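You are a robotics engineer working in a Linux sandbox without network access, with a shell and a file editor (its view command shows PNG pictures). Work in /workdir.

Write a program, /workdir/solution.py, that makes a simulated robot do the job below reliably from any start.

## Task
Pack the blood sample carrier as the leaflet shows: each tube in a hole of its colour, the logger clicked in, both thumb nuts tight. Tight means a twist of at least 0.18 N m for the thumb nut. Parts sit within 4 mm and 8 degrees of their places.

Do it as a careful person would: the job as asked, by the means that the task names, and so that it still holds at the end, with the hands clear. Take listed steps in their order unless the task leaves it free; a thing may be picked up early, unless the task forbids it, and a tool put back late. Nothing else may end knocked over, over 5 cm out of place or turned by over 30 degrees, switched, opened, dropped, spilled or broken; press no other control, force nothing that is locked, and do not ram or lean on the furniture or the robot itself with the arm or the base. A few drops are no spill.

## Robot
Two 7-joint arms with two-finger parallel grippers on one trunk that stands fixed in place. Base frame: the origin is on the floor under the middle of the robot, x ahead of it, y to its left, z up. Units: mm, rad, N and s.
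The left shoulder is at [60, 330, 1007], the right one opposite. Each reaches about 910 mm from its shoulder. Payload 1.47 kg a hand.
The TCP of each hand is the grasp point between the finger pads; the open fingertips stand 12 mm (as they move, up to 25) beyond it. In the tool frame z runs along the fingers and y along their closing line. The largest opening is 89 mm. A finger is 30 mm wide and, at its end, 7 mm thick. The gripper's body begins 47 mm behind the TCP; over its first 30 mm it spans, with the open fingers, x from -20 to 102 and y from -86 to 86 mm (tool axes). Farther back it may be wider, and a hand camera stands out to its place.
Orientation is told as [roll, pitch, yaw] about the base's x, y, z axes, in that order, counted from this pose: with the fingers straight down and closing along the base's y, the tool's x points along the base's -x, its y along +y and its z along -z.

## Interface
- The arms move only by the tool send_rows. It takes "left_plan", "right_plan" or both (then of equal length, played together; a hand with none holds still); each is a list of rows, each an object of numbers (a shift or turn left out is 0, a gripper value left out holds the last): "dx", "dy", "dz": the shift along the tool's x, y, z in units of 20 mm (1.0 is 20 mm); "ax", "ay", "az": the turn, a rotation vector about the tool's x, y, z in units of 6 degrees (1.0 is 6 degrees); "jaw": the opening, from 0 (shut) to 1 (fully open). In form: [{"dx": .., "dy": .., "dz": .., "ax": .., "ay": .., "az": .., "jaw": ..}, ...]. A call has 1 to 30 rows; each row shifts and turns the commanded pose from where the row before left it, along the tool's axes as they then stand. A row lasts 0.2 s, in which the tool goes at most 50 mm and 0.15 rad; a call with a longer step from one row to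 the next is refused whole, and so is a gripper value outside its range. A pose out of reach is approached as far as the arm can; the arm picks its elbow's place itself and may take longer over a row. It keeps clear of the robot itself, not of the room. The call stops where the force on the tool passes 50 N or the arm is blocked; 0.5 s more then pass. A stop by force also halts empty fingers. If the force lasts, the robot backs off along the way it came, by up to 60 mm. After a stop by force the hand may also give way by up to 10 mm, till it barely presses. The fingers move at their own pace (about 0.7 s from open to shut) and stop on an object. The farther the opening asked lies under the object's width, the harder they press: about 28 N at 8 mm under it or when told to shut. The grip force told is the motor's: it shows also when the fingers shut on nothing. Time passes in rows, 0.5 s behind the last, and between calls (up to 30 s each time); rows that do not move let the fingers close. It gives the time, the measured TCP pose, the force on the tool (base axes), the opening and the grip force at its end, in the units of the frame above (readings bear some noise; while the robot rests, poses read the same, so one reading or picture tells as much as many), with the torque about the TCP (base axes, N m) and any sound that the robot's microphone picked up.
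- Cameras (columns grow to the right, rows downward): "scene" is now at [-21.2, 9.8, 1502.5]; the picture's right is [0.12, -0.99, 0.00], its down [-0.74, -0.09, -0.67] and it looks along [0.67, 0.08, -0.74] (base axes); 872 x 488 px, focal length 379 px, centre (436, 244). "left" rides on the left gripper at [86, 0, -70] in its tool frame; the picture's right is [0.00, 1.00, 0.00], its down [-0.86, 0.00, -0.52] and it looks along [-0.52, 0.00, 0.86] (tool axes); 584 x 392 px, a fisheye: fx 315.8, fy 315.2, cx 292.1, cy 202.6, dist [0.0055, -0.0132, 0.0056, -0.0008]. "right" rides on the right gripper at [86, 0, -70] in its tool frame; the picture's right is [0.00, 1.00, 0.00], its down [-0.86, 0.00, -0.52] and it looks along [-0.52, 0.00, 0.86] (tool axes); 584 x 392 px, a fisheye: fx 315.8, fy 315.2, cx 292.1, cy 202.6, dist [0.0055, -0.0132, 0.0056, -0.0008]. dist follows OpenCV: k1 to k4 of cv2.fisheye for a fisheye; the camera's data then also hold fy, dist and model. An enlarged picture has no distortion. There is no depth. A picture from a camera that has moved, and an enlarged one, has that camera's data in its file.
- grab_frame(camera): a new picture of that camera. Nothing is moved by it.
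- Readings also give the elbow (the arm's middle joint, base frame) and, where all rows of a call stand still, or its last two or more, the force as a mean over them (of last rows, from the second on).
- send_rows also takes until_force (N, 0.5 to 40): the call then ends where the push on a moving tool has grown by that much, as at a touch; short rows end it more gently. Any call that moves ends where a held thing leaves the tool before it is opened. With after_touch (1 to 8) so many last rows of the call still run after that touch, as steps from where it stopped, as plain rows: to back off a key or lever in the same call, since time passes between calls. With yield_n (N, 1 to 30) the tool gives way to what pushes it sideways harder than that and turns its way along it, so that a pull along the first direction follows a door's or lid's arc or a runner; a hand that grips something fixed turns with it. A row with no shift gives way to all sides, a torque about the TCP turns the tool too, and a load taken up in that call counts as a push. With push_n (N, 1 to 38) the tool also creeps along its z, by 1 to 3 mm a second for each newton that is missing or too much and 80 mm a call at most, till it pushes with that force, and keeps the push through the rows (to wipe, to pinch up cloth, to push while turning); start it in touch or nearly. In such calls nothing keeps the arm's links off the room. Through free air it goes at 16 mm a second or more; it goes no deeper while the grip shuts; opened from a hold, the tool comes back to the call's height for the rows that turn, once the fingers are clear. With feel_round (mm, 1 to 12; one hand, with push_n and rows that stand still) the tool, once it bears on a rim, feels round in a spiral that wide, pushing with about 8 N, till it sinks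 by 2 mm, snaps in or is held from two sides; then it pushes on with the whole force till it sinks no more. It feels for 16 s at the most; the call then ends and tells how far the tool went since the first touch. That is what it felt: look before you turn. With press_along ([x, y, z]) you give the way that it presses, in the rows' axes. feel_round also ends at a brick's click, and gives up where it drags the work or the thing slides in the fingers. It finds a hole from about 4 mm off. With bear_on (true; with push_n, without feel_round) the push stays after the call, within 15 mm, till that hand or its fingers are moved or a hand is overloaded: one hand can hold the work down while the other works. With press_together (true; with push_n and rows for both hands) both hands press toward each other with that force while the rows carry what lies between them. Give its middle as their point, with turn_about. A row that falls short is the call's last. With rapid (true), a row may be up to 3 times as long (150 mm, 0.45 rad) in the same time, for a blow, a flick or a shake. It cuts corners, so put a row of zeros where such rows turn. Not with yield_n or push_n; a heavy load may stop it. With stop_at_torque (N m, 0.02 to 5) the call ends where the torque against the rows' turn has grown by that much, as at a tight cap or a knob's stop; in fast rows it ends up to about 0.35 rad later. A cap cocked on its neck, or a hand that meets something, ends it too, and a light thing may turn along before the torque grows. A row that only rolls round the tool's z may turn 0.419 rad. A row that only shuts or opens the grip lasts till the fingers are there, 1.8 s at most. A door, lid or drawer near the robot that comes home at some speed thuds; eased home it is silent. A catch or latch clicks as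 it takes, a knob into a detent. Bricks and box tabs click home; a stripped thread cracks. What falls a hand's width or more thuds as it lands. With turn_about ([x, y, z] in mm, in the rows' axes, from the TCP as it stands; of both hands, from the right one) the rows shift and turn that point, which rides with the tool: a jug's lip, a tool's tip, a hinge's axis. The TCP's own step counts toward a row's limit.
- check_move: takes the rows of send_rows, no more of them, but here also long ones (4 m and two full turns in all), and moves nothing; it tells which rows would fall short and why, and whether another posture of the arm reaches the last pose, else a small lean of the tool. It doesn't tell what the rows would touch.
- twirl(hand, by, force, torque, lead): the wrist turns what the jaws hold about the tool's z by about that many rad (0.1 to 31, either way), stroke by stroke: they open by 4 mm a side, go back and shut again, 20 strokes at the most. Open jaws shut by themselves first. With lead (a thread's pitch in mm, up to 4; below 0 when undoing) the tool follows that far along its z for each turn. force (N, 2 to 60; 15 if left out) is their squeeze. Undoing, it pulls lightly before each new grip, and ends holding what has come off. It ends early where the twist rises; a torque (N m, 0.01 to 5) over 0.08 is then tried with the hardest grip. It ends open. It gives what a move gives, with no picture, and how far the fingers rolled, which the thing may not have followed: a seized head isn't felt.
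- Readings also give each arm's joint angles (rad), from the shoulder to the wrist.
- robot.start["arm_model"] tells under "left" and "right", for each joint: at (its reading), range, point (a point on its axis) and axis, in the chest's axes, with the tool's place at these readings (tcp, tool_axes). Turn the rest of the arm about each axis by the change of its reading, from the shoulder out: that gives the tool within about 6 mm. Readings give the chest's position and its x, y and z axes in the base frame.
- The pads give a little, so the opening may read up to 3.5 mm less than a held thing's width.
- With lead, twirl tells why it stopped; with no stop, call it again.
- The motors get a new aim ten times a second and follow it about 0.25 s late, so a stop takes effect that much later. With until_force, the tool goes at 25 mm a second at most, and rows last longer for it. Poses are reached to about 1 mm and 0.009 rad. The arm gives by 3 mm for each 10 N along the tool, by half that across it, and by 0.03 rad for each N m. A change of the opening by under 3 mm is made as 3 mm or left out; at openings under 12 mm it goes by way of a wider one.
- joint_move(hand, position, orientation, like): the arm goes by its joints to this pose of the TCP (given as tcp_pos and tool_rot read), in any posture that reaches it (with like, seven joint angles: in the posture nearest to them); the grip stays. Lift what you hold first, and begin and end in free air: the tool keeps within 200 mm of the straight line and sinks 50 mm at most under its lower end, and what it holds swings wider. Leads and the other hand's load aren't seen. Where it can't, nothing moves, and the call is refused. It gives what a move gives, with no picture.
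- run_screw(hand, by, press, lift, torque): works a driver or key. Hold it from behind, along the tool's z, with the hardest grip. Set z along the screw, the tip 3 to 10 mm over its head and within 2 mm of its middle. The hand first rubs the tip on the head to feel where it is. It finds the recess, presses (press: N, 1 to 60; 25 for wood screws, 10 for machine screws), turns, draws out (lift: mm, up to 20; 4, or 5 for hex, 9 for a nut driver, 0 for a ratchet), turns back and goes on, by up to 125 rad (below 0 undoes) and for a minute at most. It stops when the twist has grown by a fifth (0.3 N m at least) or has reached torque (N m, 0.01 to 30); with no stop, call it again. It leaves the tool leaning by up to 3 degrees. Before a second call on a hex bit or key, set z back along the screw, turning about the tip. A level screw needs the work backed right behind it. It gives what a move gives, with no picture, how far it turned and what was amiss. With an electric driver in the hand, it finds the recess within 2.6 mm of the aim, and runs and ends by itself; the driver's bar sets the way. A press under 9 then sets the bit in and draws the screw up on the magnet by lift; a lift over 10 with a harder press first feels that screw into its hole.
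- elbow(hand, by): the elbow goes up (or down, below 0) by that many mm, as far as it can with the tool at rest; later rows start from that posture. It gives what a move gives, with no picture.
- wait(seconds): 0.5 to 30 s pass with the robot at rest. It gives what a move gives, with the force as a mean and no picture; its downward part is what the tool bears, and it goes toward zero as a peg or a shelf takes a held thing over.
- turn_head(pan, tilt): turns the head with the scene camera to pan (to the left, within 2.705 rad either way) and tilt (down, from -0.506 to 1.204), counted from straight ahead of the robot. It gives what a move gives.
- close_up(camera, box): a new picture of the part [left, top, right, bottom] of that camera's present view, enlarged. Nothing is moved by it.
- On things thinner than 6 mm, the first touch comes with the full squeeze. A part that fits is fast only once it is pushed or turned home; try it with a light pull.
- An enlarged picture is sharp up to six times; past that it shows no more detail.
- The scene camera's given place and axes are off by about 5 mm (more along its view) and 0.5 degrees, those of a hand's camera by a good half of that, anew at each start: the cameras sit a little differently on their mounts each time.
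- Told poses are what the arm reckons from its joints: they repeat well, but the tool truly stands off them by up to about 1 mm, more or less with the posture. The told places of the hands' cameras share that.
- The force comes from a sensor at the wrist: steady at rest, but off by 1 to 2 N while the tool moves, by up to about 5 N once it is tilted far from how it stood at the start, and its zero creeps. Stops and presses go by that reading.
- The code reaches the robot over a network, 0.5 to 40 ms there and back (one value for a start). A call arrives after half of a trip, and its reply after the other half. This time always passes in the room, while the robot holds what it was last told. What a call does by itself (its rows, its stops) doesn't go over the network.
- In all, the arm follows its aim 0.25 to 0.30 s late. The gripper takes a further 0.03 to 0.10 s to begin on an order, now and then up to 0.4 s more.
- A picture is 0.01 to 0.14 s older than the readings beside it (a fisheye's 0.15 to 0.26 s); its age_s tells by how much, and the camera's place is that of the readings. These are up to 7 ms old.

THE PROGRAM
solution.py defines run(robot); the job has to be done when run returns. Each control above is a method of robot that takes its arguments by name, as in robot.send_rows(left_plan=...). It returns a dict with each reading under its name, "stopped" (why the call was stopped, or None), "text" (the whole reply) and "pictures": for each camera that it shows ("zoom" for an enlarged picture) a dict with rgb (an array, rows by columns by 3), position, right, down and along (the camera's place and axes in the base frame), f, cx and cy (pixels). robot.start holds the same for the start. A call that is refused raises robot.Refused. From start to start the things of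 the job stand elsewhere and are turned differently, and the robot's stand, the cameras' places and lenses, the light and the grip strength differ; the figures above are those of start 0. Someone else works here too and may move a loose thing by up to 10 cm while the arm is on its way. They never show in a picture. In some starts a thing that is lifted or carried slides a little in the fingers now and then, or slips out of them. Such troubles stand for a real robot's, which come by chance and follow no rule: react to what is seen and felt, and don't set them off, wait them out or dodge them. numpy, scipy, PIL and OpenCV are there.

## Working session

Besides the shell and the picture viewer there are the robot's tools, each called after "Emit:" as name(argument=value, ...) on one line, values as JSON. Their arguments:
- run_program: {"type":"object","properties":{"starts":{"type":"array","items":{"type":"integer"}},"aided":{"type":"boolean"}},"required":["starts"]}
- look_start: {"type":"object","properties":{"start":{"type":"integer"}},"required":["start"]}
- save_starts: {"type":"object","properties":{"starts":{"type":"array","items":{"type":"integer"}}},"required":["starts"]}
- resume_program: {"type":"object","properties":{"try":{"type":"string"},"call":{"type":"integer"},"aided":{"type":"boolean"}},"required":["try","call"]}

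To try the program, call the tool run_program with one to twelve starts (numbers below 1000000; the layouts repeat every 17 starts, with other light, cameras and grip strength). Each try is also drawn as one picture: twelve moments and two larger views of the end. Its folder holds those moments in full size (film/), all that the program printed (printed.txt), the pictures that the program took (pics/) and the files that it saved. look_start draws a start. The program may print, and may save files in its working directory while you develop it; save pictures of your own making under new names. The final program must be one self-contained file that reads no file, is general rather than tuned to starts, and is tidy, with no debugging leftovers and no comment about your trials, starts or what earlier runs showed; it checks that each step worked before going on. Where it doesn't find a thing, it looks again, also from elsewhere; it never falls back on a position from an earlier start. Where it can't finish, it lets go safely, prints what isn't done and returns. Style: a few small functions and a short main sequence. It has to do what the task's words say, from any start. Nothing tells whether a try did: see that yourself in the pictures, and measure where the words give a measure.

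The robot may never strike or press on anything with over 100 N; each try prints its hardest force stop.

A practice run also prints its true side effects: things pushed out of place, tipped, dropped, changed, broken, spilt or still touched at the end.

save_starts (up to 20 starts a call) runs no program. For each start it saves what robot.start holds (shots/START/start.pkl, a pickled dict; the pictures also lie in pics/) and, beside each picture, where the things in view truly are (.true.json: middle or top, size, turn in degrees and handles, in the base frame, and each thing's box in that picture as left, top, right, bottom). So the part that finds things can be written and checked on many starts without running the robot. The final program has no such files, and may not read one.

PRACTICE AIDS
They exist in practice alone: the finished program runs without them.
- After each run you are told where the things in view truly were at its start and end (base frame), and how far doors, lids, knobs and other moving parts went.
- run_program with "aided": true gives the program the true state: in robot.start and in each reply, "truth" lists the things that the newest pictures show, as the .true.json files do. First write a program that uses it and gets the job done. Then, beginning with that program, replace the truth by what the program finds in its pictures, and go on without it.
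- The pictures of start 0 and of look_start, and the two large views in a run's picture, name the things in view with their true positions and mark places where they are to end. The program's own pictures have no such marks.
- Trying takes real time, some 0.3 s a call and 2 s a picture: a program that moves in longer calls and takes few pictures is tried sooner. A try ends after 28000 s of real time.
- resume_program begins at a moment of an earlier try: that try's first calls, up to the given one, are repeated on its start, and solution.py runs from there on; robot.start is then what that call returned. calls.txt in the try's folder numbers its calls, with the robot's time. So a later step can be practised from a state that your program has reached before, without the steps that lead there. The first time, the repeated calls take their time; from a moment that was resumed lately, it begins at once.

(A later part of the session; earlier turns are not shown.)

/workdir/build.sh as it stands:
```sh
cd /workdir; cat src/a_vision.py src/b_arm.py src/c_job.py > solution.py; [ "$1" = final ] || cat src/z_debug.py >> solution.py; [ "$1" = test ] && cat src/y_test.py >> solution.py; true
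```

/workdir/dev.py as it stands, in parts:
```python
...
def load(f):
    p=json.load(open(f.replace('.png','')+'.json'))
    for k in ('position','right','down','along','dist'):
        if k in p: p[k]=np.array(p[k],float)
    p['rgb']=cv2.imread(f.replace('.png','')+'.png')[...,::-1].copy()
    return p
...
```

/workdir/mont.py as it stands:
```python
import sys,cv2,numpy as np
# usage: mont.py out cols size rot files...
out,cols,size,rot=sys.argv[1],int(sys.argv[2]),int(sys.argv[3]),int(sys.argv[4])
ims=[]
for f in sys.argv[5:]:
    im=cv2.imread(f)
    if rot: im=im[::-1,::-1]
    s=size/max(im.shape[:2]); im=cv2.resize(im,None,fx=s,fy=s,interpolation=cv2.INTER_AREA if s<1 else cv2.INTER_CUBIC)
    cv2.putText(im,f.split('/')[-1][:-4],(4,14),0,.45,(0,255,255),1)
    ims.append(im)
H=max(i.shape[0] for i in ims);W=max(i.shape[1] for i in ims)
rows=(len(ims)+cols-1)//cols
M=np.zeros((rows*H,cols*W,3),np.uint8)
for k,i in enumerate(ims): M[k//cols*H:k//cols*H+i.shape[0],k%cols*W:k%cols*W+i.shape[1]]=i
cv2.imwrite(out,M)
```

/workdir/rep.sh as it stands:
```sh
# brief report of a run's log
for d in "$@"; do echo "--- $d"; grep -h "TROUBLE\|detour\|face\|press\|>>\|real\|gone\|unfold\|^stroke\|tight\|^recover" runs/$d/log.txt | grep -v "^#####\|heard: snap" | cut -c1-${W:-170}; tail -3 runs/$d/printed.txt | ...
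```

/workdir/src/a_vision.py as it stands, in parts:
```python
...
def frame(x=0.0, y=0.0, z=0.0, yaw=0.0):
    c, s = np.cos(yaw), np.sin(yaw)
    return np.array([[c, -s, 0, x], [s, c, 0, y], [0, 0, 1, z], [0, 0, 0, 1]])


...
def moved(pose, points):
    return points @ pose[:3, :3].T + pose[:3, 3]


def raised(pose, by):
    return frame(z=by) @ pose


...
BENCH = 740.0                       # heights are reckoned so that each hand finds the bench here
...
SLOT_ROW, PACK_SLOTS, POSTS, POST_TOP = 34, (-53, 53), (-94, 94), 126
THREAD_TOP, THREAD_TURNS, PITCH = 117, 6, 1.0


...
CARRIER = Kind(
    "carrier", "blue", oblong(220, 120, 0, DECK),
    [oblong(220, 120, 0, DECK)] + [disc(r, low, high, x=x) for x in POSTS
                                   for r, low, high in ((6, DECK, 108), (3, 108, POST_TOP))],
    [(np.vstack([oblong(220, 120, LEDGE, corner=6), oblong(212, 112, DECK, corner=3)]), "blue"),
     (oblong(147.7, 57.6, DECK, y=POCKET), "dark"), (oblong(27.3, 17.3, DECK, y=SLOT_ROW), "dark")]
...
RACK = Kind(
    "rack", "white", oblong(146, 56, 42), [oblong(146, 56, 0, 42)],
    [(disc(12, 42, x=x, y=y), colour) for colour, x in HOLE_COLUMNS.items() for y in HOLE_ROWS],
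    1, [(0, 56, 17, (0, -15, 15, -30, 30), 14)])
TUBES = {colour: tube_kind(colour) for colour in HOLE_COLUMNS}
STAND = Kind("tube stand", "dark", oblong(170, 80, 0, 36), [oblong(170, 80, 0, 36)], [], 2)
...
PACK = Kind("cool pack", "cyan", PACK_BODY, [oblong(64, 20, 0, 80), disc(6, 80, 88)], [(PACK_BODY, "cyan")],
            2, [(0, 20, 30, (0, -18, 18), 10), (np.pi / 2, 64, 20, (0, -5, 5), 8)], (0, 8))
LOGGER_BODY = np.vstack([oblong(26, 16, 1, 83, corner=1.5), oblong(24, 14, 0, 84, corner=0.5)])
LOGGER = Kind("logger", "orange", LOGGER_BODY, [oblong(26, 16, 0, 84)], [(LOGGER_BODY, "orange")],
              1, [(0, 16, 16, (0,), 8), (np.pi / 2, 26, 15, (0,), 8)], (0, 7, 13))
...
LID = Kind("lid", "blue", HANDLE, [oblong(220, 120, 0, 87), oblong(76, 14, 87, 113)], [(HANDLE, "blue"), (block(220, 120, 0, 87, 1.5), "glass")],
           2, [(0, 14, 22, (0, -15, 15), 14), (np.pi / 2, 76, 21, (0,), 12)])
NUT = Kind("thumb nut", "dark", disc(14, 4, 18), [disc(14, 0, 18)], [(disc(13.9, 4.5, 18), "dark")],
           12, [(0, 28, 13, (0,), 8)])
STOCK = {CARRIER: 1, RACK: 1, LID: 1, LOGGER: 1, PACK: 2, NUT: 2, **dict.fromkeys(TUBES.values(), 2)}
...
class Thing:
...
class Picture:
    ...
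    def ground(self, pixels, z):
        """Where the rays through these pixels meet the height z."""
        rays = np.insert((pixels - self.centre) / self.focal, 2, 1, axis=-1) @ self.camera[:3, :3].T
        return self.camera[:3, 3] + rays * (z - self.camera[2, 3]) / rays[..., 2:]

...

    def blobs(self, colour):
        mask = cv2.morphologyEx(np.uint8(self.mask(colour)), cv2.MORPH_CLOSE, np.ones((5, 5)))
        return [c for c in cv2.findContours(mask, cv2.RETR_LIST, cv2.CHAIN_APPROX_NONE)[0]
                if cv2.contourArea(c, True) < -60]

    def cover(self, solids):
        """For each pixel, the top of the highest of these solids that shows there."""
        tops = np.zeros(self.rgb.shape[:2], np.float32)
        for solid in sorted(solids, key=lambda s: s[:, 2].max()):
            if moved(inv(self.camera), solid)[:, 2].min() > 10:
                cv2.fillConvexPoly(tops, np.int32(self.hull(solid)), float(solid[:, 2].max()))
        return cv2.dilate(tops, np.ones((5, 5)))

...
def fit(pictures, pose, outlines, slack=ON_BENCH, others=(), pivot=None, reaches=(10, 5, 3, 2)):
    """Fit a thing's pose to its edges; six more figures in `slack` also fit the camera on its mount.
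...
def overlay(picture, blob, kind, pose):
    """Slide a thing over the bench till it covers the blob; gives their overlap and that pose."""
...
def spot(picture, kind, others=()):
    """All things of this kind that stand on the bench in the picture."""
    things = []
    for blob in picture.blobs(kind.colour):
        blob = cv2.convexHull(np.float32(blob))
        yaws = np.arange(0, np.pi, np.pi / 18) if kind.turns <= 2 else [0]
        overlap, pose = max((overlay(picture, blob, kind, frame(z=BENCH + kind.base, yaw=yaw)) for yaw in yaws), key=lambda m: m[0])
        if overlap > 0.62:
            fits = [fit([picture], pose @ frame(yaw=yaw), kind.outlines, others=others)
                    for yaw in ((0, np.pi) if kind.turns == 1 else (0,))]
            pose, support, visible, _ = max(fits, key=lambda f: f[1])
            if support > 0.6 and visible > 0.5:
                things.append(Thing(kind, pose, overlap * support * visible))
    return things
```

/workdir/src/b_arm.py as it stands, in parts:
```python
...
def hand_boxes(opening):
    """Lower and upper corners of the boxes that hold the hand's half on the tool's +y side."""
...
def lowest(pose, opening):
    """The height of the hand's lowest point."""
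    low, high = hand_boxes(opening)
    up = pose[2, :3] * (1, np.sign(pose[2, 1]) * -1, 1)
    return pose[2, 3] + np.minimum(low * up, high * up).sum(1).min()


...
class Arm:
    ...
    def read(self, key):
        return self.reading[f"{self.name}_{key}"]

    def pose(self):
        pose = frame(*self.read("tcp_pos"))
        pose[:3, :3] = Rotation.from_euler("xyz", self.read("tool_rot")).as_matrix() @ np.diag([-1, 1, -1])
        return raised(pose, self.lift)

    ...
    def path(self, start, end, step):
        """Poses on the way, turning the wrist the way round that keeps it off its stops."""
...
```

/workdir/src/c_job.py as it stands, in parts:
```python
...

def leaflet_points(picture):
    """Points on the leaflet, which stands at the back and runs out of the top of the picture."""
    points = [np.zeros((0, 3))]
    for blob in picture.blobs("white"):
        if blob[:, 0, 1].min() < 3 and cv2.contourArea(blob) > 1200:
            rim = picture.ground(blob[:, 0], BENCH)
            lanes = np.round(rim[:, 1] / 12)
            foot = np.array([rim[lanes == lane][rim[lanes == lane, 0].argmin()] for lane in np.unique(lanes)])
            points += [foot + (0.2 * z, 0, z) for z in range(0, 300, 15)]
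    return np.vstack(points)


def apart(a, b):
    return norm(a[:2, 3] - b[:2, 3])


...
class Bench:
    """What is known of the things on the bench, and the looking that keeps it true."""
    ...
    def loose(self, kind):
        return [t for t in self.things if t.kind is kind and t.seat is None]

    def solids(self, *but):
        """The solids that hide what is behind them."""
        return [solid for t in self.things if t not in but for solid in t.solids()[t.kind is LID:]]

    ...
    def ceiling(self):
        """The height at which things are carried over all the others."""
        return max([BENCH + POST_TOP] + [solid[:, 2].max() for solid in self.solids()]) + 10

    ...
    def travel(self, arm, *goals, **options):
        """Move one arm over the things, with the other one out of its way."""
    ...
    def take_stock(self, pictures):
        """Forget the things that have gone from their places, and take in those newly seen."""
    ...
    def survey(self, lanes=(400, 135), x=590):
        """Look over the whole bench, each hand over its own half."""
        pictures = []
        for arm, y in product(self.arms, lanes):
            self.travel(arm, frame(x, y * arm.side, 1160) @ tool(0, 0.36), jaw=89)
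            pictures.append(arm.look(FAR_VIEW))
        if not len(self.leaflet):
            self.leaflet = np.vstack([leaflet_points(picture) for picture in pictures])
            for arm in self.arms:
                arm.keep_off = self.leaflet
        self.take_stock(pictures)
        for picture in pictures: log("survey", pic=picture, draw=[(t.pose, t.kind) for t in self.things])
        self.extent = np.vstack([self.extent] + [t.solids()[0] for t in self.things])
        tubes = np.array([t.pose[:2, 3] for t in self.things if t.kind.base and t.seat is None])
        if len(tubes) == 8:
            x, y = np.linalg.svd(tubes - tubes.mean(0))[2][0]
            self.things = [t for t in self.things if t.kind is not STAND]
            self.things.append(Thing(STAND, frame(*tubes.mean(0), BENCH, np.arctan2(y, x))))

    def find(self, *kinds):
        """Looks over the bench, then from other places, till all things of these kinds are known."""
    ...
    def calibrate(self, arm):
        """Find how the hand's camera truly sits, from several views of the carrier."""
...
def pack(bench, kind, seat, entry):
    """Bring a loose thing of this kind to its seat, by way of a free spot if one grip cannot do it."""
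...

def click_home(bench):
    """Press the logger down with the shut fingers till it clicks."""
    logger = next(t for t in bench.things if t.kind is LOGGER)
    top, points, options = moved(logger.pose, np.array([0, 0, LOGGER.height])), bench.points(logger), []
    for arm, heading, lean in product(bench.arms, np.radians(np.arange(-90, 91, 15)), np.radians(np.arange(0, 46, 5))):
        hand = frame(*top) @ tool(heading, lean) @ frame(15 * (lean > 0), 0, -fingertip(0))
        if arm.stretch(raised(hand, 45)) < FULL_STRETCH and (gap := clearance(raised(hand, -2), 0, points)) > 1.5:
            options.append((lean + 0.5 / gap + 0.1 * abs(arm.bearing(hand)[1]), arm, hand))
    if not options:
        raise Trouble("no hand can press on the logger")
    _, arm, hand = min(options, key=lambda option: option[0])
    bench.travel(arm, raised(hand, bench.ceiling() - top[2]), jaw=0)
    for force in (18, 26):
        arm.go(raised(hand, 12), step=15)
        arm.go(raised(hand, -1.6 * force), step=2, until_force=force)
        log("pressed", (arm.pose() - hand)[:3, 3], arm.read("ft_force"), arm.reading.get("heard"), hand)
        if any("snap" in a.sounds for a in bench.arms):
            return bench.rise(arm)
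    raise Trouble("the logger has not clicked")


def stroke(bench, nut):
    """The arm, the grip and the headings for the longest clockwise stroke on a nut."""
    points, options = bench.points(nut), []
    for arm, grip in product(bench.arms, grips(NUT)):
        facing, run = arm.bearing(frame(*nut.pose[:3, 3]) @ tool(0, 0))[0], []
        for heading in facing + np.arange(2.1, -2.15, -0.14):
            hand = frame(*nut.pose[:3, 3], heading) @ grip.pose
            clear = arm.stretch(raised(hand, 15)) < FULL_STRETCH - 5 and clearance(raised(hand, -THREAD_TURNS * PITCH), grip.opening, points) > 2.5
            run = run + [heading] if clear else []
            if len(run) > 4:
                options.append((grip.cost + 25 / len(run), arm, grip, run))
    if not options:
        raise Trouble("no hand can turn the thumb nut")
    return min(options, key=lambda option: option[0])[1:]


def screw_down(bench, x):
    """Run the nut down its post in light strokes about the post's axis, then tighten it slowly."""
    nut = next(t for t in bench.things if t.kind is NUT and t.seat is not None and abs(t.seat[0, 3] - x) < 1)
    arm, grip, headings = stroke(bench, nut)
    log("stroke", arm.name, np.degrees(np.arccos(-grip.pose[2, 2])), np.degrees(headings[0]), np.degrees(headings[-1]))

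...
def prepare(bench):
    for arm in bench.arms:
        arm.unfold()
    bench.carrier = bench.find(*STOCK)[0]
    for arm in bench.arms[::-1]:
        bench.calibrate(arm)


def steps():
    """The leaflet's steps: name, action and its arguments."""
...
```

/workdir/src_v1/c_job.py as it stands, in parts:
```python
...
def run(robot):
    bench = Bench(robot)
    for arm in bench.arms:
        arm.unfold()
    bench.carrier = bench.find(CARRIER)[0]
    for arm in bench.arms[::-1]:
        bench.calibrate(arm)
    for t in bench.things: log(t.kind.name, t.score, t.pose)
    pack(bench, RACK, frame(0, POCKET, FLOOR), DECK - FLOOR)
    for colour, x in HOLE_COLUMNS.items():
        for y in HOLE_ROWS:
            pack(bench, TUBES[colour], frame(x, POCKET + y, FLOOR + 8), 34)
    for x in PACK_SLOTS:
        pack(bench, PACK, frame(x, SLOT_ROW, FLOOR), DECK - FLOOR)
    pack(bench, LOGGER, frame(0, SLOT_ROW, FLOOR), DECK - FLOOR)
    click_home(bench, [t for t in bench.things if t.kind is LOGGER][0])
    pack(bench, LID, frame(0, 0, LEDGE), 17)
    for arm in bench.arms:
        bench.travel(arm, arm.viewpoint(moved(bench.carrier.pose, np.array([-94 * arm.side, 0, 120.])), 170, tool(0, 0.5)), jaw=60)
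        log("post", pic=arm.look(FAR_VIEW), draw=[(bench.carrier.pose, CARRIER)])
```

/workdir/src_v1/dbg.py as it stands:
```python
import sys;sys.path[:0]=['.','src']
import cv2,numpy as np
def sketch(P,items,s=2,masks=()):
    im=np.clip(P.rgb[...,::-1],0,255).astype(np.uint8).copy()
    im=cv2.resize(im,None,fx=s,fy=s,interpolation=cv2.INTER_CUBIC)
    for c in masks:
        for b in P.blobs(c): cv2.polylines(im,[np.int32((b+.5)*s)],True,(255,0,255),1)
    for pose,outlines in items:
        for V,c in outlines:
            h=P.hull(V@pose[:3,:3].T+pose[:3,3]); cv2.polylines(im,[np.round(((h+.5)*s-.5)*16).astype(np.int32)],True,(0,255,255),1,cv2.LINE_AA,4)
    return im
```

```bash
cd /workdir; sh rep.sh 023_start32 023_start23 | uniq; grep -A70 "put on a thumb" runs/023_start27/log.txt | cut -c1-160 | grep -v "^  at" | head -90; tail -12 runs/023_start27/log.txt | cut -c1-150; python3 mont.py m.png 4 450 0 runs/023_start19/o00[1-4].jpg
```

```text
--- 023_start32
detour <620.0 120.0 740.0|-0.0 -0.0 -90.0> 
TROUBLE no hand can bring the cool pack to its place 
real 239.82 cpu 9.48 
--- 023_start23
detour <540.0 -60.0 740.0|0.0 0.0 -30.0> 
detour <540.0 -180.0 740.0|-0.0 -0.0 -90.0> 
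face 1.00 1.00 1.00 #55
pressed [2.2 0.4 0.9] [-0.9, 0.4, 0.9] snap <726.8 42.8 863.2|176.5 -23.2 15.4> 
TROUBLE the lid is not where it was 
unfold [1.5 0.3 -1.9 1.7 0.4 1.2 -0.4] 
stroke left 0.00 103.34 -137.30 
TROUBLE the rows must be a list of 1 to 30 entries 
stroke left 0.00 103.34 -137.30 
TROUBLE the rows must be a list of 1 to 30 entries 
stroke left 0.00 103.34 -137.30 
TROUBLE the rows must be a list of 1 to 30 entries 
stroke left 0.00 103.34 -137.30 
TROUBLE the rows must be a list of 1 to 30 entries 
stroke left 0.00 103.34 -137.30 
TROUBLE the rows must be a list of 1 to 30 entries 
real 481.61 cpu 11.96 
##### put on a thumb nut 511 
== thumb nut right 1.65 width 28 lean 20.00 drop 0 [0.1 0.8 0.5 1.3 -0.6 1.0 0.9] 
  gripped 27.20 23.50 <-0.4 0.2 -1.6|-0.1 -0.1 0.2> 
  held 0.98 0.64 <-0.4 -0.0 0.0|0.0 -0.2 0.0> carrier 0.73 0.20 <719.8 -91.9 740.0|-0.0 -0.0 -101.5> #67
    gap [0.3 -0.7 7.9] [-0.000 0.004 0.005] [-0.8, -0.7, 0.2] 
    gap [0.3 -0.7 7.9] [-0.000 0.004 0.005] [-0.8, -0.7, 0.2] 
  held 0.96 0.65 <-0.0 -0.1 0.3|0.0 0.1 0.0> carrier 0.67 0.21 <719.9 -91.4 740.0|-0.0 -0.0 -101.7> #68
    gap [0.4 0.2 7.8] [0.001 0.002 0.004] [-0.6, -0.6, 0.5] 
    gap [0.4 0.2 7.8] [0.001 0.002 0.004] [-0.6, -0.6, 0.5] 
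  held 0.96 0.65 <-0.1 -0.1 -0.2|0.0 0.1 0.0> carrier 0.65 0.20 <719.8 -91.4 740.0|-0.0 -0.0 -101.7> #69
    gap [0.2 0.2 8.6] [-0.005 0.003 -0.004] [-0.2, -0.3, 0.6] 
    gap [0.2 0.2 8.6] [-0.005 0.003 -0.004] [-0.2, -0.3, 0.6] 
  held 0.98 0.64 <-0.1 0.3 -0.3|-0.0 0.0 -0.0> carrier 0.70 0.21 <720.1 -91.7 740.0|-0.0 -0.0 -101.6> #70
    gap [0.3 0.3 8.7] [-0.004 0.002 -0.004] [-0.3, -0.6, 0.3] 
    gap [0.3 0.3 8.7] [-0.004 0.002 -0.004] [-0.3, -0.6, 0.3] 
  held 0.96 0.64 <0.1 0.1 0.1|-0.0 0.2 0.0> carrier 0.65 0.21 <720.1 -91.6 740.0|-0.0 -0.0 -101.6> #71
    gap [0.1 -0.4 7.3] [-0.002 0.000 -0.004] [-0.3, -1.2, 0.5] 
    gap [0.1 -0.4 7.3] [-0.002 0.000 -0.004] [-0.3, -1.2, 0.5] 
  held 0.98 0.64 <-0.1 -0.2 0.1|0.0 0.0 0.0> carrier 0.63 0.21 <720.1 -91.6 740.0|-0.0 -0.0 -101.7> #72
    gap [0.4 0.6 8.4] [0.001 -0.004 -0.004] [-0.5, 0.4, 3.3] 
    gap [0.4 0.6 8.4] [0.001 -0.004 -0.004] [-0.5, 0.4, 3.3] 
  held 0.98 0.64 <0.2 0.1 0.0|-0.0 0.2 0.0> carrier 0.64 0.21 <720.1 -91.5 740.0|-0.0 -0.0 -101.7> #73
    gap [0.3 0.5 8.6] [0.003 -0.005 -0.005] [-1.3, -0.6, 3.7] 
    gap [0.3 0.5 8.6] [0.003 -0.005 -0.005] [-1.3, -0.6, 3.7] 
  held 0.98 0.66 <-0.5 -0.1 -0.1|0.0 -0.2 0.0> carrier 0.71 0.21 <719.8 -91.8 740.0|-0.0 -0.0 -101.6> #74
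    gap [-0.2 -0.4 7.3] [-0.001 0.001 -0.004] [-1.3, -1.0, 0.5] 
    gap [-0.2 -0.4 7.3] [-0.001 0.001 -0.004] [-1.3, -1.0, 0.5] 
TROUBLE the thumb nut does not go in 
    gap [0.8 0.1 -0.6] [0.001 0.002 -0.001] [-0.1, -0.5, 0.3] 
##### put on a thumb nut 608 
== thumb nut right 1.68 width 28 lean 20.00 drop 0 [0.1 0.4 0.6 1.9 -0.5 0.7 0.6] 
  gripped 27.20 22.30 <0.4 -0.1 0.1|0.3 -0.1 -0.1> 
  held 1.00 0.67 <-0.1 0.1 0.2|-0.0 -0.0 0.0> carrier 0.70 0.21 <719.6 -92.0 740.0|-0.0 -0.0 -101.7> #77
    gap [-0.1 -0.2 7.8] [-0.001 -0.005 -0.007] [-0.1, -0.9, 0.5] 
    gap [-0.1 -0.2 7.8] [-0.001 -0.005 -0.007] [-0.1, -0.9, 0.5] 
  held 0.98 0.66 <0.1 -0.1 0.1|0.0 0.1 0.0> carrier 0.73 0.21 <719.8 -91.8 740.0|-0.0 -0.0 -101.6> #78
    gap [0.2 -0.4 7.7] [0.000 -0.005 -0.007] [-0.4, -0.7, 0.2] 
    gap [0.2 -0.4 7.7] [0.000 -0.005 -0.007] [-0.4, -0.7, 0.2] 
  held 1.00 0.66 <-0.1 -0.0 0.0|0.0 -0.0 0.0> carrier 0.72 0.21 <719.8 -91.9 740.0|-0.0 0.0 -101.6> #79
    gap [-0.5 -0.5 7.9] [-0.000 -0.004 -0.008] [-0.7, -0.8, 0.3] 
    gap [-0.5 -0.5 7.9] [-0.000 -0.004 -0.008] [-0.7, -0.8, 0.3] 
  held 0.96 0.66 <-0.2 -0.1 0.2|0.0 -0.1 0.0> carrier 0.74 0.21 <719.6 -91.8 740.0|-0.0 0.0 -101.7> #80
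    gap [-0.2 -1.1 7.6] [-0.001 -0.003 -0.008] [-0.3, -1.2, 0.2] 
    gap [-0.2 -1.1 7.6] [-0.001 -0.003 -0.008] [-0.3, -1.2, 0.2] 
  held 0.94 0.66 <0.1 0.3 -0.3|-0.0 0.1 -0.0> carrier 0.71 0.21 <719.8 -92.1 740.0|-0.0 0.0 -101.6> #81
    gap [0.5 -0.2 6.2] [-0.001 -0.007 -0.008] [-1.1, -1.3, -0.1] 
    gap [-0.0 -0.9 -0.4] [0.000 -0.005 -0.007] [-1.3, -1.9, 0.9] 
  placed 0.94 1.00 <-1.3 -0.7 0.2|0.0 0.0 -0.2> #82
##### tighten a thumb nut 672 
stroke left 20.00 22.19 -74.06 
  stroke False 0.27 [-2.0, -1.3, 0.2] 0.01 8.10 27.20 
  stroke False 0.54 [-3.6, -0.5, 0.0] 0.03 8.80 27.20 
  stroke False 0.81 [-2.8, 0.1, 0.0] 0.01 9.70 27.50 
  stroke False 1.07 [-3.6, 0.2, -0.1] 0.02 10.70 28.20 
  stroke False 1.34 [-2.4, -1.2, -0.1] -0.01 8.00 27.50 
  stroke False 1.61 [-2.9, 0.1, 0.0] 0.00 7.60 27.20 
  stroke False 1.88 [-3.4, 2.0, 2.1] 0.01 1.80 24.30 
   >> 922.40 ['stopped in row 3 (left hand): the held thing left the tool; the commanded pose is now the measured one'] 
TROUBLE stopped in row 3 (left hand): the held thing left the tool; the commanded pose is now the measured one 
##### tighten a thumb nut 709 
stroke left 20.00 22.19 -74.06 
  stroke False 0.27 [-0.3, 1.6, -1.2] -0.00 8.10 26.90 
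  stroke False 0.53 [-1.8, 1.1, 0.0] -0.01 8.40 27.20 
  stroke False 0.80 [-2.4, 0.2, 0.0] -0.02 8.80 27.20 
  stroke False 1.07 [-3.1, 0.9, 0.0] -0.00 8.90 27.20 
  stroke False 1.34 [-2.7, 1.1, 0.0] 0.01 8.70 28.20 
  stroke False 1.60 [-2.5, 0.7, -0.2] 0.04 10.90 28.20 
  stroke False 1.87 [-2.2, 0.4, -0.3] 0.02 8.10 27.20 
  stroke False 2.14 [-3.7, 3.7, -0.2] 0.04 7.90 26.90 
   >> 999.30 ['stopped in row 2 (left hand): the held thing left the tool; the commanded pose is now the measured one'] 
TROUBLE stopped in row 2 (left hand): the held thing left the tool; the commanded pose is now the measured one 
##### tighten a thumb nut 747 
stroke left 20.00 22.19 -74.06 
  stroke False 0.27 [0.3, 2.8, 0.0] 0.04 9.00 28.20 
  stroke False 0.53 [-0.4, 2.5, -0.1] 0.01 10.80 28.20 
  stroke False 0.80 [-2.2, 2.2, -0.1] 0.02 8.70 27.50 
  stroke False 1.07 [-3.3, 2.7, -0.2] 0.04 7.30 27.20 
  stroke False 1.34 [-3.3, 2.3, -0.1] 0.01 7.20 26.90 
TROUBLE the thumb nut is not in the grip 
   >> 1049.90 ['stopped in row 1 (left hand): the held thing left the tool; the commanded pose is now the measured one'] 
##### tighten a thumb nut 772 
stroke left 20.00 22.19 -74.06 
  stroke False 0.27 [0.4, 3.2, -0.2] 0.06 11.10 28.20 
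  stroke False 0.54 [1.1, 1.3, 0.0] 0.01 10.90 28.20 
   >> 1075.80 ['stopped in row 10 (left hand): the held thing left the tool; the commanded pose is now the measured one'] 
TROUBLE stopped in row 10 (left hand): the held thing left the tool; the commanded pose is now the measured one 
##### tighten a thumb nut 787 
stroke left 20.00 22.19 -74.06 
   >> 1085.40 ['stopped in row 4 (left hand): the torque grew by the amount asked; the commanded pose is now the measured one'] 
  stroke True 0.05 [0.3, 0.8, -0.1] 0.00 8.90 27.20 
   >> 1510.70 ['stopped in row 2 (left hand): the torque grew by the amount asked; the commanded pose is now the measured one'] 
  stroke True 4.53 [-0.1, 0.4, 0.3] 0.01 8.90 27.20 
   >> 1514.70 ['stopped in row 2 (left hand): the torque grew by the amount asked; the commanded pose is now the measured one'] 
  stroke True 4.53 [-0.7, 0.8, 0.5] 0.03 9.10 27.20 
   >> 1518.90 ['stopped in row 2 (left hand): the torque grew by the amount asked; the commanded pose is now the measured one'] 
  stroke True 4.56 [-0.7, 0.8, 0.6] -0.04 9.70 28.20 
   >> 1522.90 ['stopped in row 2 (left hand): the torque grew by the amount asked; the commanded pose is now the measured one'] 
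  stroke True 4.56 [0.4, 0.2, 0.3] 0.01 7.70 27.20 
   >> 1526.70 ['stopped in row 2 (left hand): the torque grew by the amount asked; the commanded pose is now the measured one'] 
  stroke True 4.56 [-0.3, 1.1, 0.0] 0.01 8.60 27.20 
TROUBLE the thumb nut does not come tight 
real 901.98 cpu 12.69 
```

View /workdir/m.png

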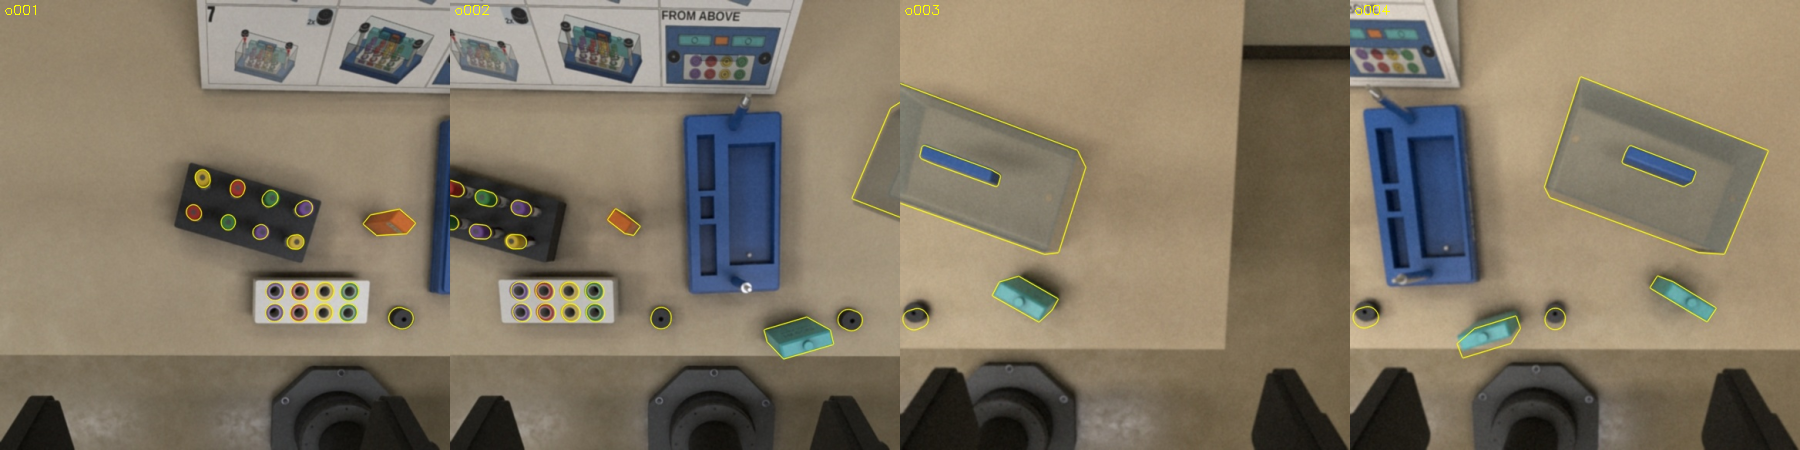

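```bash
cd /workdir; cat > src/ld.py <<'E'
import sys,pickle,glob,json;sys.path[:0]=['.','src']
exec(open('src/a_vision.py').read()+open('src/b_arm.py').read()+open('src/c_job.py').read())
def log(*a,**k): pass
from dbg import sketch
np.set_printoptions(precision=2,suppress=True,linewidth=180)
def getpic(run,n):
    d=pickle.load(open(f'runs/{run}/o{n:03d}.pkl','rb'))
    P=Picture.__new__(Picture)
    P.rgb=cv2.imdecode(d['jpg'],1)[...,::-1].astype(np.float32).copy(); P.hsv=cv2.cvtColor(P.rgb,cv2.COLOR_RGB2HSV)
    P.focal,P.centre,P.camera=d['focal'],d['centre'],d['camera'];P.channels={}
    low, high = hand_boxes(d['width'])
    P.fingers=P.cover([moved(d['hand'], np.array(list(product(*zip(a, b)))) * (1, side, 1)) for a, b in zip(low[:4], high[:4]) for side in (1, -1)])>0
    return P,d
class R: pass
KINDS={'sample carrier':CARRIER,'white tube rack':RACK,'carrier lid':LID,'temperature logger':LOGGER,'cool pack':PACK,'thumb nut':NUT,**{c+' sample tube':k for c,k in TUBES.items()}}
def world(n):
    from dev import load
    r=R(); r.start=pickle.load(open(f'shots/{n}/start.pkl','rb')); b=Bench(r)
    for t in json.load(open(f'shots/{n}/pics/000_scene.true.json'))['things']:
        k=KINDS[t['name']]; b.things.append(Thing(k,frame(*t['centre'][:2],BENCH+k.base,np.radians(t['yaw'])),faced=True))
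    b.carrier=b.things[0]
    d=glob.glob(f'runs/00[89]_start{n}')[0]; ps=[]
    for k,f in enumerate(('008','010','014','016')):
        p=load(f'{d}/pics/{f}_zoom')
        if k%2==0: g=np.array([150,135,112])/np.median(p['rgb'][100:440].reshape(-1,3),0)
        ps.append(Picture(p,g,np.eye(4),0,[]))
    b.pics=ps
    b.leaflet=np.vstack([leaflet_points(p) for p in ps])
    b.extent=np.vstack([t.solids()[0] for t in b.things])
    tubes = np.array([t.pose[:2, 3] for t in b.things if t.kind.base]); x, y = np.linalg.svd(tubes - tubes.mean(0))[2][0]
    b.things.append(Thing(STAND, frame(*tubes.mean(0), BENCH, np.arctan2(y, x))))
    return b
E
cat > src/t3.py <<'E'
from ld import *
ps=[getpic('023_start19',n)[0] for n in (1,2,3,4)]
for P in ps:
    print([(t.score,t.pose[:2,3]) for t in spot(P,CARRIER)]); L=leaflet_points(P); print(L[L[:,2]<741][:,:2].T.astype(int))
E
python3 src/t3.py
cat > src/plan1.py <<'E'
from ld import *
import time
def sim(n):
    b=world(n); out=[]; t0=time.time()
    def pick(bench,m): bench.things.remove(m.thing); out.append(f"{m.thing.kind.name.split()[-1][:3]}{m.arm.name[0]}{np.degrees(np.arccos(-m.grip.pose[2,2])):.0f}/{m.cost:.0f}"+(f"d{m.drop}" if m.drop else "")) if m.cost>3.5 or not m.thing.kind.base else 0
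    def set_down(bench,m,pose): m.thing.pose=pose; bench.things.append(m.thing); out.append(f"->({pose[0,3]:.0f},{pose[1,3]:.0f})")
    def insert(bench,m,entry): m.thing.seat=inv(bench.carrier.pose)@m.goal; m.thing.pose=m.goal; bench.things.append(m.thing)
    globals_=pack.__globals__; globals_.update(pick=pick,set_down=set_down,insert=insert,check_seat=lambda *a:0)
    for name,action,*args in list(steps())[1:]:
        try:
            if action in (pack,free_nuts): action(b,*args)
            elif action is screw_down:
                nut=next(t for t in b.things if t.kind is NUT and t.seat is not None and abs(t.seat[0,3]-args[0])<1); arm,g,h=stroke(b,nut); out.append(f"S{arm.name[0]}{np.degrees(np.arccos(-g.pose[2,2])):.0f}:{np.degrees(h[0]-h[-1]):.0f}")
            else: press_pose(b)
        except Trouble as e: out.append('!!'+str(e))
    print(n,f'{time.time()-t0:.0f}s',' '.join(out))
for n in (map(int,sys.argv[1:]) if sys.argv[1:] else range(17)): sim(n)
E
python3 - <<'E'
s=open('src/c_job.py').read()
s=s.replace('''def click_home(bench):
    """Press the logger down with the shut fingers till it clicks."""
''','''def press_pose(bench):
    """An arm, and its pose with the shut fingers on the logger's top."""
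''')
s=s.replace('''    _, arm, hand = min(options, key=lambda option: option[0])
    bench.travel(arm, raised(hand, bench.ceiling() - top[2]), jaw=0)
''','''    return min(options, key=lambda option: option[0])[1:]


def click_home(bench):
    """Press the logger down till it clicks."""
    arm, hand = press_pose(bench)
    bench.travel(arm, raised(hand, bench.ceiling() - lowest(hand, 0)), jaw=0)
''')
open('src/c_job.py','w').write(s)
E
python3 src/plan1.py
```

```text
[]
[[837 837 836 837 837 837 838 838 838 838 839 839 839 839 839 839 839 839 839 839 840 840 840 840 841 841 841 842]
 [113 125 128 149 161 173 185 197 209 220 233 245 257 269 273 293 305 317 329 331 353 365 377 382 401 413 422 429]]
[(np.float64(0.9333337771034742), array([694.44,  60.32]))]
[[931 885 840 836 836 827 820 837 837 837 837 837 838 838 838 838 838 838 839 839 838 838 839 839 839 839 840 840 840 840 840 841 841 841 841 841 841 841]
 [-18  -6   5  13  29  41  48  65  77  89 101 112 125 137 149 161 173 178 197 209 221 227 245 257 269 275 293 305 317 325 334 353 365 376 389 401 413 422]]
[]
[]
[(np.float64(0.8876270002662923), array([701.59,  58.28]))]
[[591 590 589 589 589 587 587 586 586 586 585 590 844]
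 [  5  17  26  41  53  65  77  89 101 112 119 126 143]]
0 2s racl10/4 tubl25/4 tubl5/4d17 pacl15/3 pacr25/2 ->(540,-40) pacl15/3 logl20/5d13 lidl40/3 nutl10/1 Sl15:144 nutr15/2 Sl15:128
1 2s racl25/5 tubl25/4d8 tubl20/4d17 tubl25/4d8 tubr35/4d8 pacr15/3 pacr10/1 logr15/5d13 lidr10/1 nutr20/2 Sl15:112 nutl30/3 Sr0:241
2 2s racl10/3 tubl15/5d17 tubl20/4d17 tubl25/4d17 pacl5/2 pacl35/4 logl5/3 lidr25/2 nutl5/1 Sl0:241 nutl25/2 Sl30:96
3 2s racl20/4 tubl15/4d17 tubl10/4d17 tubl20/4d17 tubl20/4d17 pacl20/5d8 pacr15/3 logl25/5d13 lidr25/2 nutl25/2 Sl10:160 nutr20/2 Sr0:241
4 2s racl10/3 tubl10/4d17 tubl15/4d17 tubl15/4d17 pacr15/3 pacr10/2 logl30/4d7 lidr10/1 nutr10/1 Sl0:241 nutl55/7 Sr0:241
5 3s racl15/3 tubl10/4d17 tubl15/4d17 tubl20/4d17 pacr0/1 ->(540,-120) pacl15/3 pacr20/4d8 logl25/5d13 lidr20/2 nutl5/1 Sl0:241 nutr15/2 Sr15:144
6 3s nutl20/2 ->(540,-60) racr25/3 tubl10/4d17 pacl15/4 pacl40/3 ->(540,-180) pacr15/3 logl20/5 lidr20/2 nutl0/1 Sl0:241 nutl25/2 Sr0:241
7 2s racl20/5 tubl15/4d17 tubl10/4d17 pacl20/4d8 pacr10/2 logr25/5d7 lidr20/2 nutl15/2 Sl15:128 nutr0/1 Sr0:241
8 3s nutr5/1 ->(600,-260) racr30/6 tubl5/4d17 tubl15/4d17 pacr5/1 pacr0/1 logr15/3 lidr15/2 nutl20/2 Sl0:241 nutr5/2 Sr0:241
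9 2s racl10/3 tubl5/4d17 pacl5/1 pacl20/4d8 logl15/3 lidr30/2 nutl20/2 Sl0:241 nutr20/2 Sl20:112
10 3s racl0/1 ->(620,240) racr25/3 tubl30/4d8 tubl25/4d8 tubl25/4d8 tubl35/4d8 tubl30/4d8 pacr20/5d8 pacr10/2 logr30/5d7 lidr15/2 nutr20/2 Sl20:96 nutr25/2 Sr0:241
11 3s racr15/4 tubl30/4 tubl15/4d17 tubl20/4d17 tubr35/4d8 pacr10/2 pacr5/2 logr10/4 lidr5/1 nutr5/1 Sr0:241 nutr30/2 Sr0:241
12 3s racl10/3 tubl5/4d17 pacl10/1 pacl20/4d8 logl15/4 lidr20/2 nutl15/2 Sl0:241 nutl25/2 Sr0:241
13 3s racl25/3 tubr35/6d17 tubl30/5d17 tubl25/4d17 tubl25/4d8 pacr10/1 pacr5/2 logr0/3 !!no hand can bring the lid to its place nutr20/2 Sr35:80 nutl5/1 Sl0:241
14 3s nutl25/2 ->(560,140) racl10/2 tubl15/4d17 tubl20/4d17 tubl20/4d17 pacl5/1 pacl15/2 logl10/4 lidr25/2 nutl25/2 Sl0:241 nutr10/1 Sr0:241
15 3s racl15/3 ->(620,120) racr20/3 tubl25/4d8 tubl20/4d17 tubr45/4 tubl20/4d17 tubl30/4d8 tubl25/4d8 !!no hand can bring the cool pack to its place pacr15/2 logr35/4d7 lidr25/2 nutr25/2 Sl25:96 nutr10/2 Sr0:241
16 3s racl10/3 tubl10/4d17 tubl10/4d17 pacl15/3 pacr0/1 ->(540,-40) pacl15/3 logl20/5d13 lidr40/4 nutl10/1 Sl0:241 nutr15/1 Sl15:112
```

```bash
cd /workdir; cat > src/t3.py <<'E'
from ld import *
P=getpic('023_start19',4)[0]
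cv2.imwrite('m.png',sketch(P,[],1,('white',))[:400,:400])
b=world(13)
print(b.leaflet[b.leaflet[:,2]<741][:,:2].T.astype(int))
lid=b.loose(LID)[0]; print(lid.pose[:2,3])
for n in range(17):
    b=world(n); L=b.leaflet[b.leaflet[:,2]<741]; c=np.polyfit(L[:,1],L[:,0],1); e=L[:,0]-np.polyval(c,L[:,1]); print(n,c.round(2),L[:,1].min().round(),L[:,1].max().round(),e.min().round(),e.max().round())
E
python3 src/t3.py
```

```text
[[ 852  852  854  856  856  858  860  862  863  864  866  868  869  871  872  874  875  877  878  880  882  883  884  886  887  687  687  688  689  689  690  691  692  693  694  694  695  696  697
   697  698  699  699  701  703  706  712  728  855  857  858  860  688  688  690  692  693  694  695  696  696  698  698  699  699  700  701  702  703  704  705  708  850  851  853  854  856  857
   859  861  863  864  865  867  869  871  871  873  875  877  878  879  881  883  885  886  887  889  891  892  893  896]
 [-150 -148 -134 -121 -113 -100  -85  -71  -65  -51  -36  -24  -17   -3   10   24   31   44   58   71   84   91  105  118  126 -426 -424 -413 -401 -389 -377 -365 -353 -341 -329 -317 -305 -293 -280
  -269 -257 -245 -233 -221 -209 -197 -185 -173 -155 -144 -137 -122 -441 -437 -425 -412 -401 -389 -377 -365 -353 -341 -329 -317 -305 -293 -281 -269 -257 -244 -233 -221 -209 -197 -185 -173 -161 -149
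  -137 -125 -113 -101  -89  -77  -65  -53  -41  -29  -17   -5    6   18   30   42   54   66   78   90  102  114  126  138]]
[ 747. -318.]
0 [  0.14 877.02] -162.0 259.0 -7.0 43.0
1 [  0.07 864.09] -283.0 163.0 -9.0 93.0
2 [ -0.01 843.98] -18.0 426.0 -21.0 83.0
3 [ -0.02 871.62] -223.0 211.0 -3.0 51.0
4 [ -0.06 882.93] -162.0 271.0 -10.0 55.0
5 [ -0.18 857.67] -306.0 139.0 -13.0 58.0
6 [ -0.11 868.91] -210.0 222.0 -12.0 96.0
7 [  0.01 858.13] -247.0 186.0 -3.0 50.0
8 [  0.12 864.39] -150.0 282.0 -12.0 87.0
9 [  0.02 880.26] -187.0 235.0 -2.0 21.0
10 [ -0.15 878.12] -283.0 150.0 -6.0 52.0
11 [ -0.02 852.14] -246.0 198.0 -4.0 78.0
12 [  0.17 869.95] -138.0 306.0 -11.0 74.0
13 [  0.47 869.3 ] -442.0 139.0 -71.0 79.0
14 [ -0.   837.43] -6.0 438.0 -10.0 71.0
15 [ -0.03 883.07] -247.0 186.0 -7.0 32.0
16 [  0.17 836.76] -43.0 415.0 -22.0 98.0
```

View /workdir/m.png

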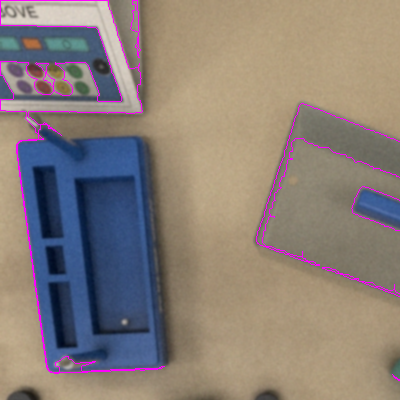

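```bash
cd /workdir; python3 - <<'E'
s=open('src/c_job.py').read()
a=s.index("def leaflet_points"); b=s.index("def apart")
s=s[:a]+'''def leaflet_points(pictures):
    """Points all over the leaflet, which leans back from a straight foot and runs out of the pictures' top."""
    lids, foot = [solid for p in pictures for lid in spot(p, LID) for solid in lid.solids()], []
    for picture in pictures:
        for blob in picture.blobs("white", picture.cover(lids) > 0):
            if blob[:, 0, 1].min() < 3 and cv2.contourArea(blob) > 1200:
                rim = picture.ground(blob[:, 0], BENCH)
                lanes = np.round(rim[:, 1] / 12)
                foot += [rim[lanes == lane][rim[lanes == lane, 0].argmin()] for lane in np.unique(lanes)]
    if len(foot) < 12:
        return np.zeros((0, 3))
    x, y, _ = np.transpose(foot)
    on_line = max((abs(x - x[k] - slope * (y - y[k])) < 5 for k in range(len(x)) for slope in np.arange(-0.6, 0.6, 0.02)),
                  key=np.sum)
    line, margin = np.polyfit(y[on_line], x[on_line], 1), max(LEAFLET_WIDTH - np.ptp(y[on_line]), 10)
    return np.array([(np.polyval(line, lane) + 0.2 * z, lane, BENCH + z) for z in range(0, 300, 12)
                     for lane in np.arange(y[on_line].min() - margin, y[on_line].max() + margin, 12)])


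'''+s[b:]
s=s.replace("np.vstack([leaflet_points(picture) for picture in pictures])","leaflet_points(pictures)")
open('src/c_job.py','w').write(s)
s=open('src/a_vision.py').read()
s=s.replace('''    def blobs(self, colour):
        mask = cv2.morphologyEx(np.uint8(self.mask(colour)), cv2.MORPH_CLOSE, np.ones((5, 5)))
''','''    def blobs(self, colour, hidden=False):
        mask = np.uint8(self.mask(colour) & ~np.bool_(hidden))
        for operation, size in ((cv2.MORPH_OPEN, 3), (cv2.MORPH_CLOSE, 5)):
            mask = cv2.morphologyEx(mask, operation, np.ones((size, size)))
''')
s=s.replace("THREAD_TOP, THREAD_TURNS, PITCH = 117, 6, 1.0","THREAD_TOP, THREAD_TURNS, PITCH = 117, 6, 1.0\nLEAFLET_WIDTH = 430")
open('src/a_vision.py','w').write(s)
s=open('src/ld.py').read()
s=s.replace("np.vstack([leaflet_points(p) for p in ps])","leaflet_points(ps)")
open('src/ld.py','w').write(s)
E
cat > src/t3.py <<'E'
from ld import *
ps=[getpic('023_start19',n)[0] for n in (1,2,3,4)]
def rep(n,L):
    L=L[L[:,2]<741]; c=np.polyfit(L[:,1],L[:,0],1); return f'{n} {c.round(2)} {L[:,1].min().round()} {L[:,1].max().round()}'
print(rep(19,leaflet_points(ps)))
for n in range(17):
    b=world(n); lid=b.loose(LID)[0]; out=[]
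    for P in b.pics:
        for blob in P.blobs('blue'):
            blob=cv2.convexHull(np.float32(blob)); o,pose=max((overlay(P,blob,LID,frame(z=BENCH,yaw=y)) for y in np.arange(0,np.pi,np.pi/18)),key=lambda m:m[0])
            if apart(pose,lid.pose)<20:
                _,s,v,_=fit([P],pose,LID.outlines); T,s1,v1,_=fit([P],pose,LID.outlines[:1]);_,s2,v2,_=fit([P],T,LID.outlines,reaches=(5,3,2)); out.append(f'o{o:.2f} s{s:.2f} v{v:.2f} h{s1:.2f} t{s2:.2f}|')
    truth=[t for t in b.things if t.kind is not STAND]; b.things=[]; b.take_stock(b.pics)
    miss=[t.kind.name for t in truth if not any(q.kind is t.kind and apart(q.pose,t.pose)<14 for q in b.things)]
    print(rep(n,b.leaflet),*out,miss)
E
python3 src/t3.py
```

```text
19 [  0.   839.57] -4.0 428.0
0 [  0.15 876.04] -171.0 273.0 o0.63 s0.96 v0.65 h1.00 t0.96| o0.79 s0.99 v1.00 h0.87 t0.99| ['rack']
1 [  0.1 863.4] -267.0 177.0 o0.83 s0.75 v1.00 h0.60 t0.75| []
2 [  0.01 838.85] -4.0 428.0 o0.86 s0.88 v0.79 h1.00 t0.88| o0.87 s0.82 v1.00 h0.97 t0.82| []
3 [ -0.01 871.08] -224.0 220.0 o0.79 s0.87 v0.84 h1.00 t0.83| o0.89 s0.97 v0.98 h1.00 t0.97| []
4 [ -0.06 880.79] -176.0 256.0 o0.79 s0.90 v1.00 h0.64 t0.90| o0.79 s0.98 v0.74 h1.00 t0.98| []
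5 [ -0.2  850.87] -327.0 117.0 o0.83 s0.70 v1.00 h0.89 t0.70| ['rack']
6 [ -0.14 866.5 ] -232.0 212.0 o0.76 s0.60 v1.00 h0.60 t0.60| o0.83 s0.50 v1.00 h0.66 t0.50| ['lid']
7 [  0.01 856.99] -245.0 187.0 o0.79 s0.98 v1.00 h0.91 t0.98| o0.79 s0.86 v0.76 h0.66 t0.86| []
8 [  0.15 858.64] -159.0 285.0 o0.78 s0.90 v1.00 h0.60 t0.90| o0.93 s0.93 v0.69 h1.00 t0.93| []
9 [  0.01 880.07] -200.0 232.0 o0.67 s0.95 v0.64 h1.00 t0.95| o0.81 s0.97 v1.00 h1.00 t0.97| []
10 [ -0.17 875.23] -293.0 139.0 o0.77 s0.83 v1.00 h0.53 t0.83| o0.90 s0.87 v0.84 h1.00 t0.87| ['rack']
11 [ -0.02 850.16] -243.0 201.0 o0.87 s0.84 v1.00 h1.00 t0.84| o0.72 s0.84 v0.65 h1.00 t0.84| []
12 [  0.2  864.46] -124.0 320.0 o0.91 s0.64 v1.00 h1.00 t0.64| o0.83 s0.77 v0.91 h1.00 t0.77| []
13 [  0.12 874.9 ] -291.0 153.0 o0.82 s0.92 v1.00 h0.95 t0.92| o0.84 s0.93 v0.76 h1.00 t0.93| []
14 [  0.02 827.8 ] -4.0 440.0 o0.42 s0.76 v0.54 h0.57 t0.47| o0.87 s0.65 v1.00 h1.00 t0.65| ['rack']
15 [ -0.04 882.06] -249.0 195.0 o0.80 s0.60 v1.00 h0.66 t0.60| o0.88 s0.67 v0.66 h1.00 t0.67| []
16 [  0.24 819.72] -15.0 429.0 o0.68 s0.99 v0.65 h1.00 t0.99| o0.86 s0.98 v1.00 h1.00 t0.98| ['rack']
```

```bash
cd /workdir; python3 - <<'E'
s=open('src/a_vision.py').read()
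s=s.replace('''    def blobs(self, colour, hidden=False):
        mask = np.uint8(self.mask(colour) & ~np.bool_(hidden))
        for operation, size in ((cv2.MORPH_OPEN, 3), (cv2.MORPH_CLOSE, 5)):
            mask = cv2.morphologyEx(mask, operation, np.ones((size, size)))
''','''    def blobs(self, colour, hidden=False, thinnest=1):
        mask = np.uint8(self.mask(colour) & ~np.bool_(hidden))
        for operation, size in ((cv2.MORPH_OPEN, thinnest), (cv2.MORPH_CLOSE, 5)):
            mask = cv2.morphologyEx(mask, operation, np.ones((size, size)))
''')
s=s.replace("if support > 0.6 and visible > 0.5:","if support > 0.5 and visible > 0.5:")
s=s.replace('''(np.pi / 2, 64, 20, (0, -5, 5), 8)], (0, 8))''','''(np.pi / 2, 64, 20, (0, -5, 5), 8)], (0, 8, 14))''')
open('src/a_vision.py','w').write(s)
s=open('src/c_job.py').read()
s=s.replace('picture.cover(lids) > 0)','picture.cover(lids) > 0, 3)')
s=s.replace('''    bench.carrier = bench.find(*STOCK)[0]
    for arm in bench.arms[::-1]:
        bench.calibrate(arm)
''','''    bench.carrier = bench.find(CARRIER)[0]
    for arm in bench.arms[::-1]:
        bench.calibrate(arm)
    bench.things, bench.leaflet = [bench.carrier], np.zeros((0, 3))
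    bench.find(*STOCK)
''')
open('src/c_job.py','w').write(s)
E
python3 src/t3.py | grep -o "\[[^0-9]*\]$" | tr '\n' ' '; python3 src/plan1.py 13 15 4 10
```

```text
[] [] [] [] [] [] [] [] [] [] [] [] [] [] [] [] [] 13 2s racl25/3 tubr35/6d17 tubl30/5d17 tubl25/4d17 tubl25/4d8 pacr5/1 pacr5/2 logr0/3 lidr10/1 nutr10/1 Sr10:144 nutr10/1 Sl0:241
15 3s racl15/3 ->(620,120) racr20/3 tubl25/4d8 tubl20/4d17 tubr45/4 tubl20/4d17 tubl30/4d8 tubl25/4d8 pacl30/6d14 pacr15/2 logr35/4d7 lidr25/2 nutl20/2 Sl25:96 nutr5/1 Sr0:241
4 2s racl10/3 tubl10/4d17 tubl15/4d17 tubl15/4d17 pacr15/3 pacr10/2 logl30/4d7 lidr10/1 nutr10/1 Sl0:241 nutl55/7 Sr0:241
10 3s racl0/1 ->(620,240) racr25/3 tubl30/4d8 tubl25/4d8 tubl25/4d8 tubl35/4d8 tubl30/4d8 pacr20/5d14 pacr10/2 logr30/5d7 lidr15/2 nutr20/2 Sl20:96 nutr25/2 Sr0:241
```

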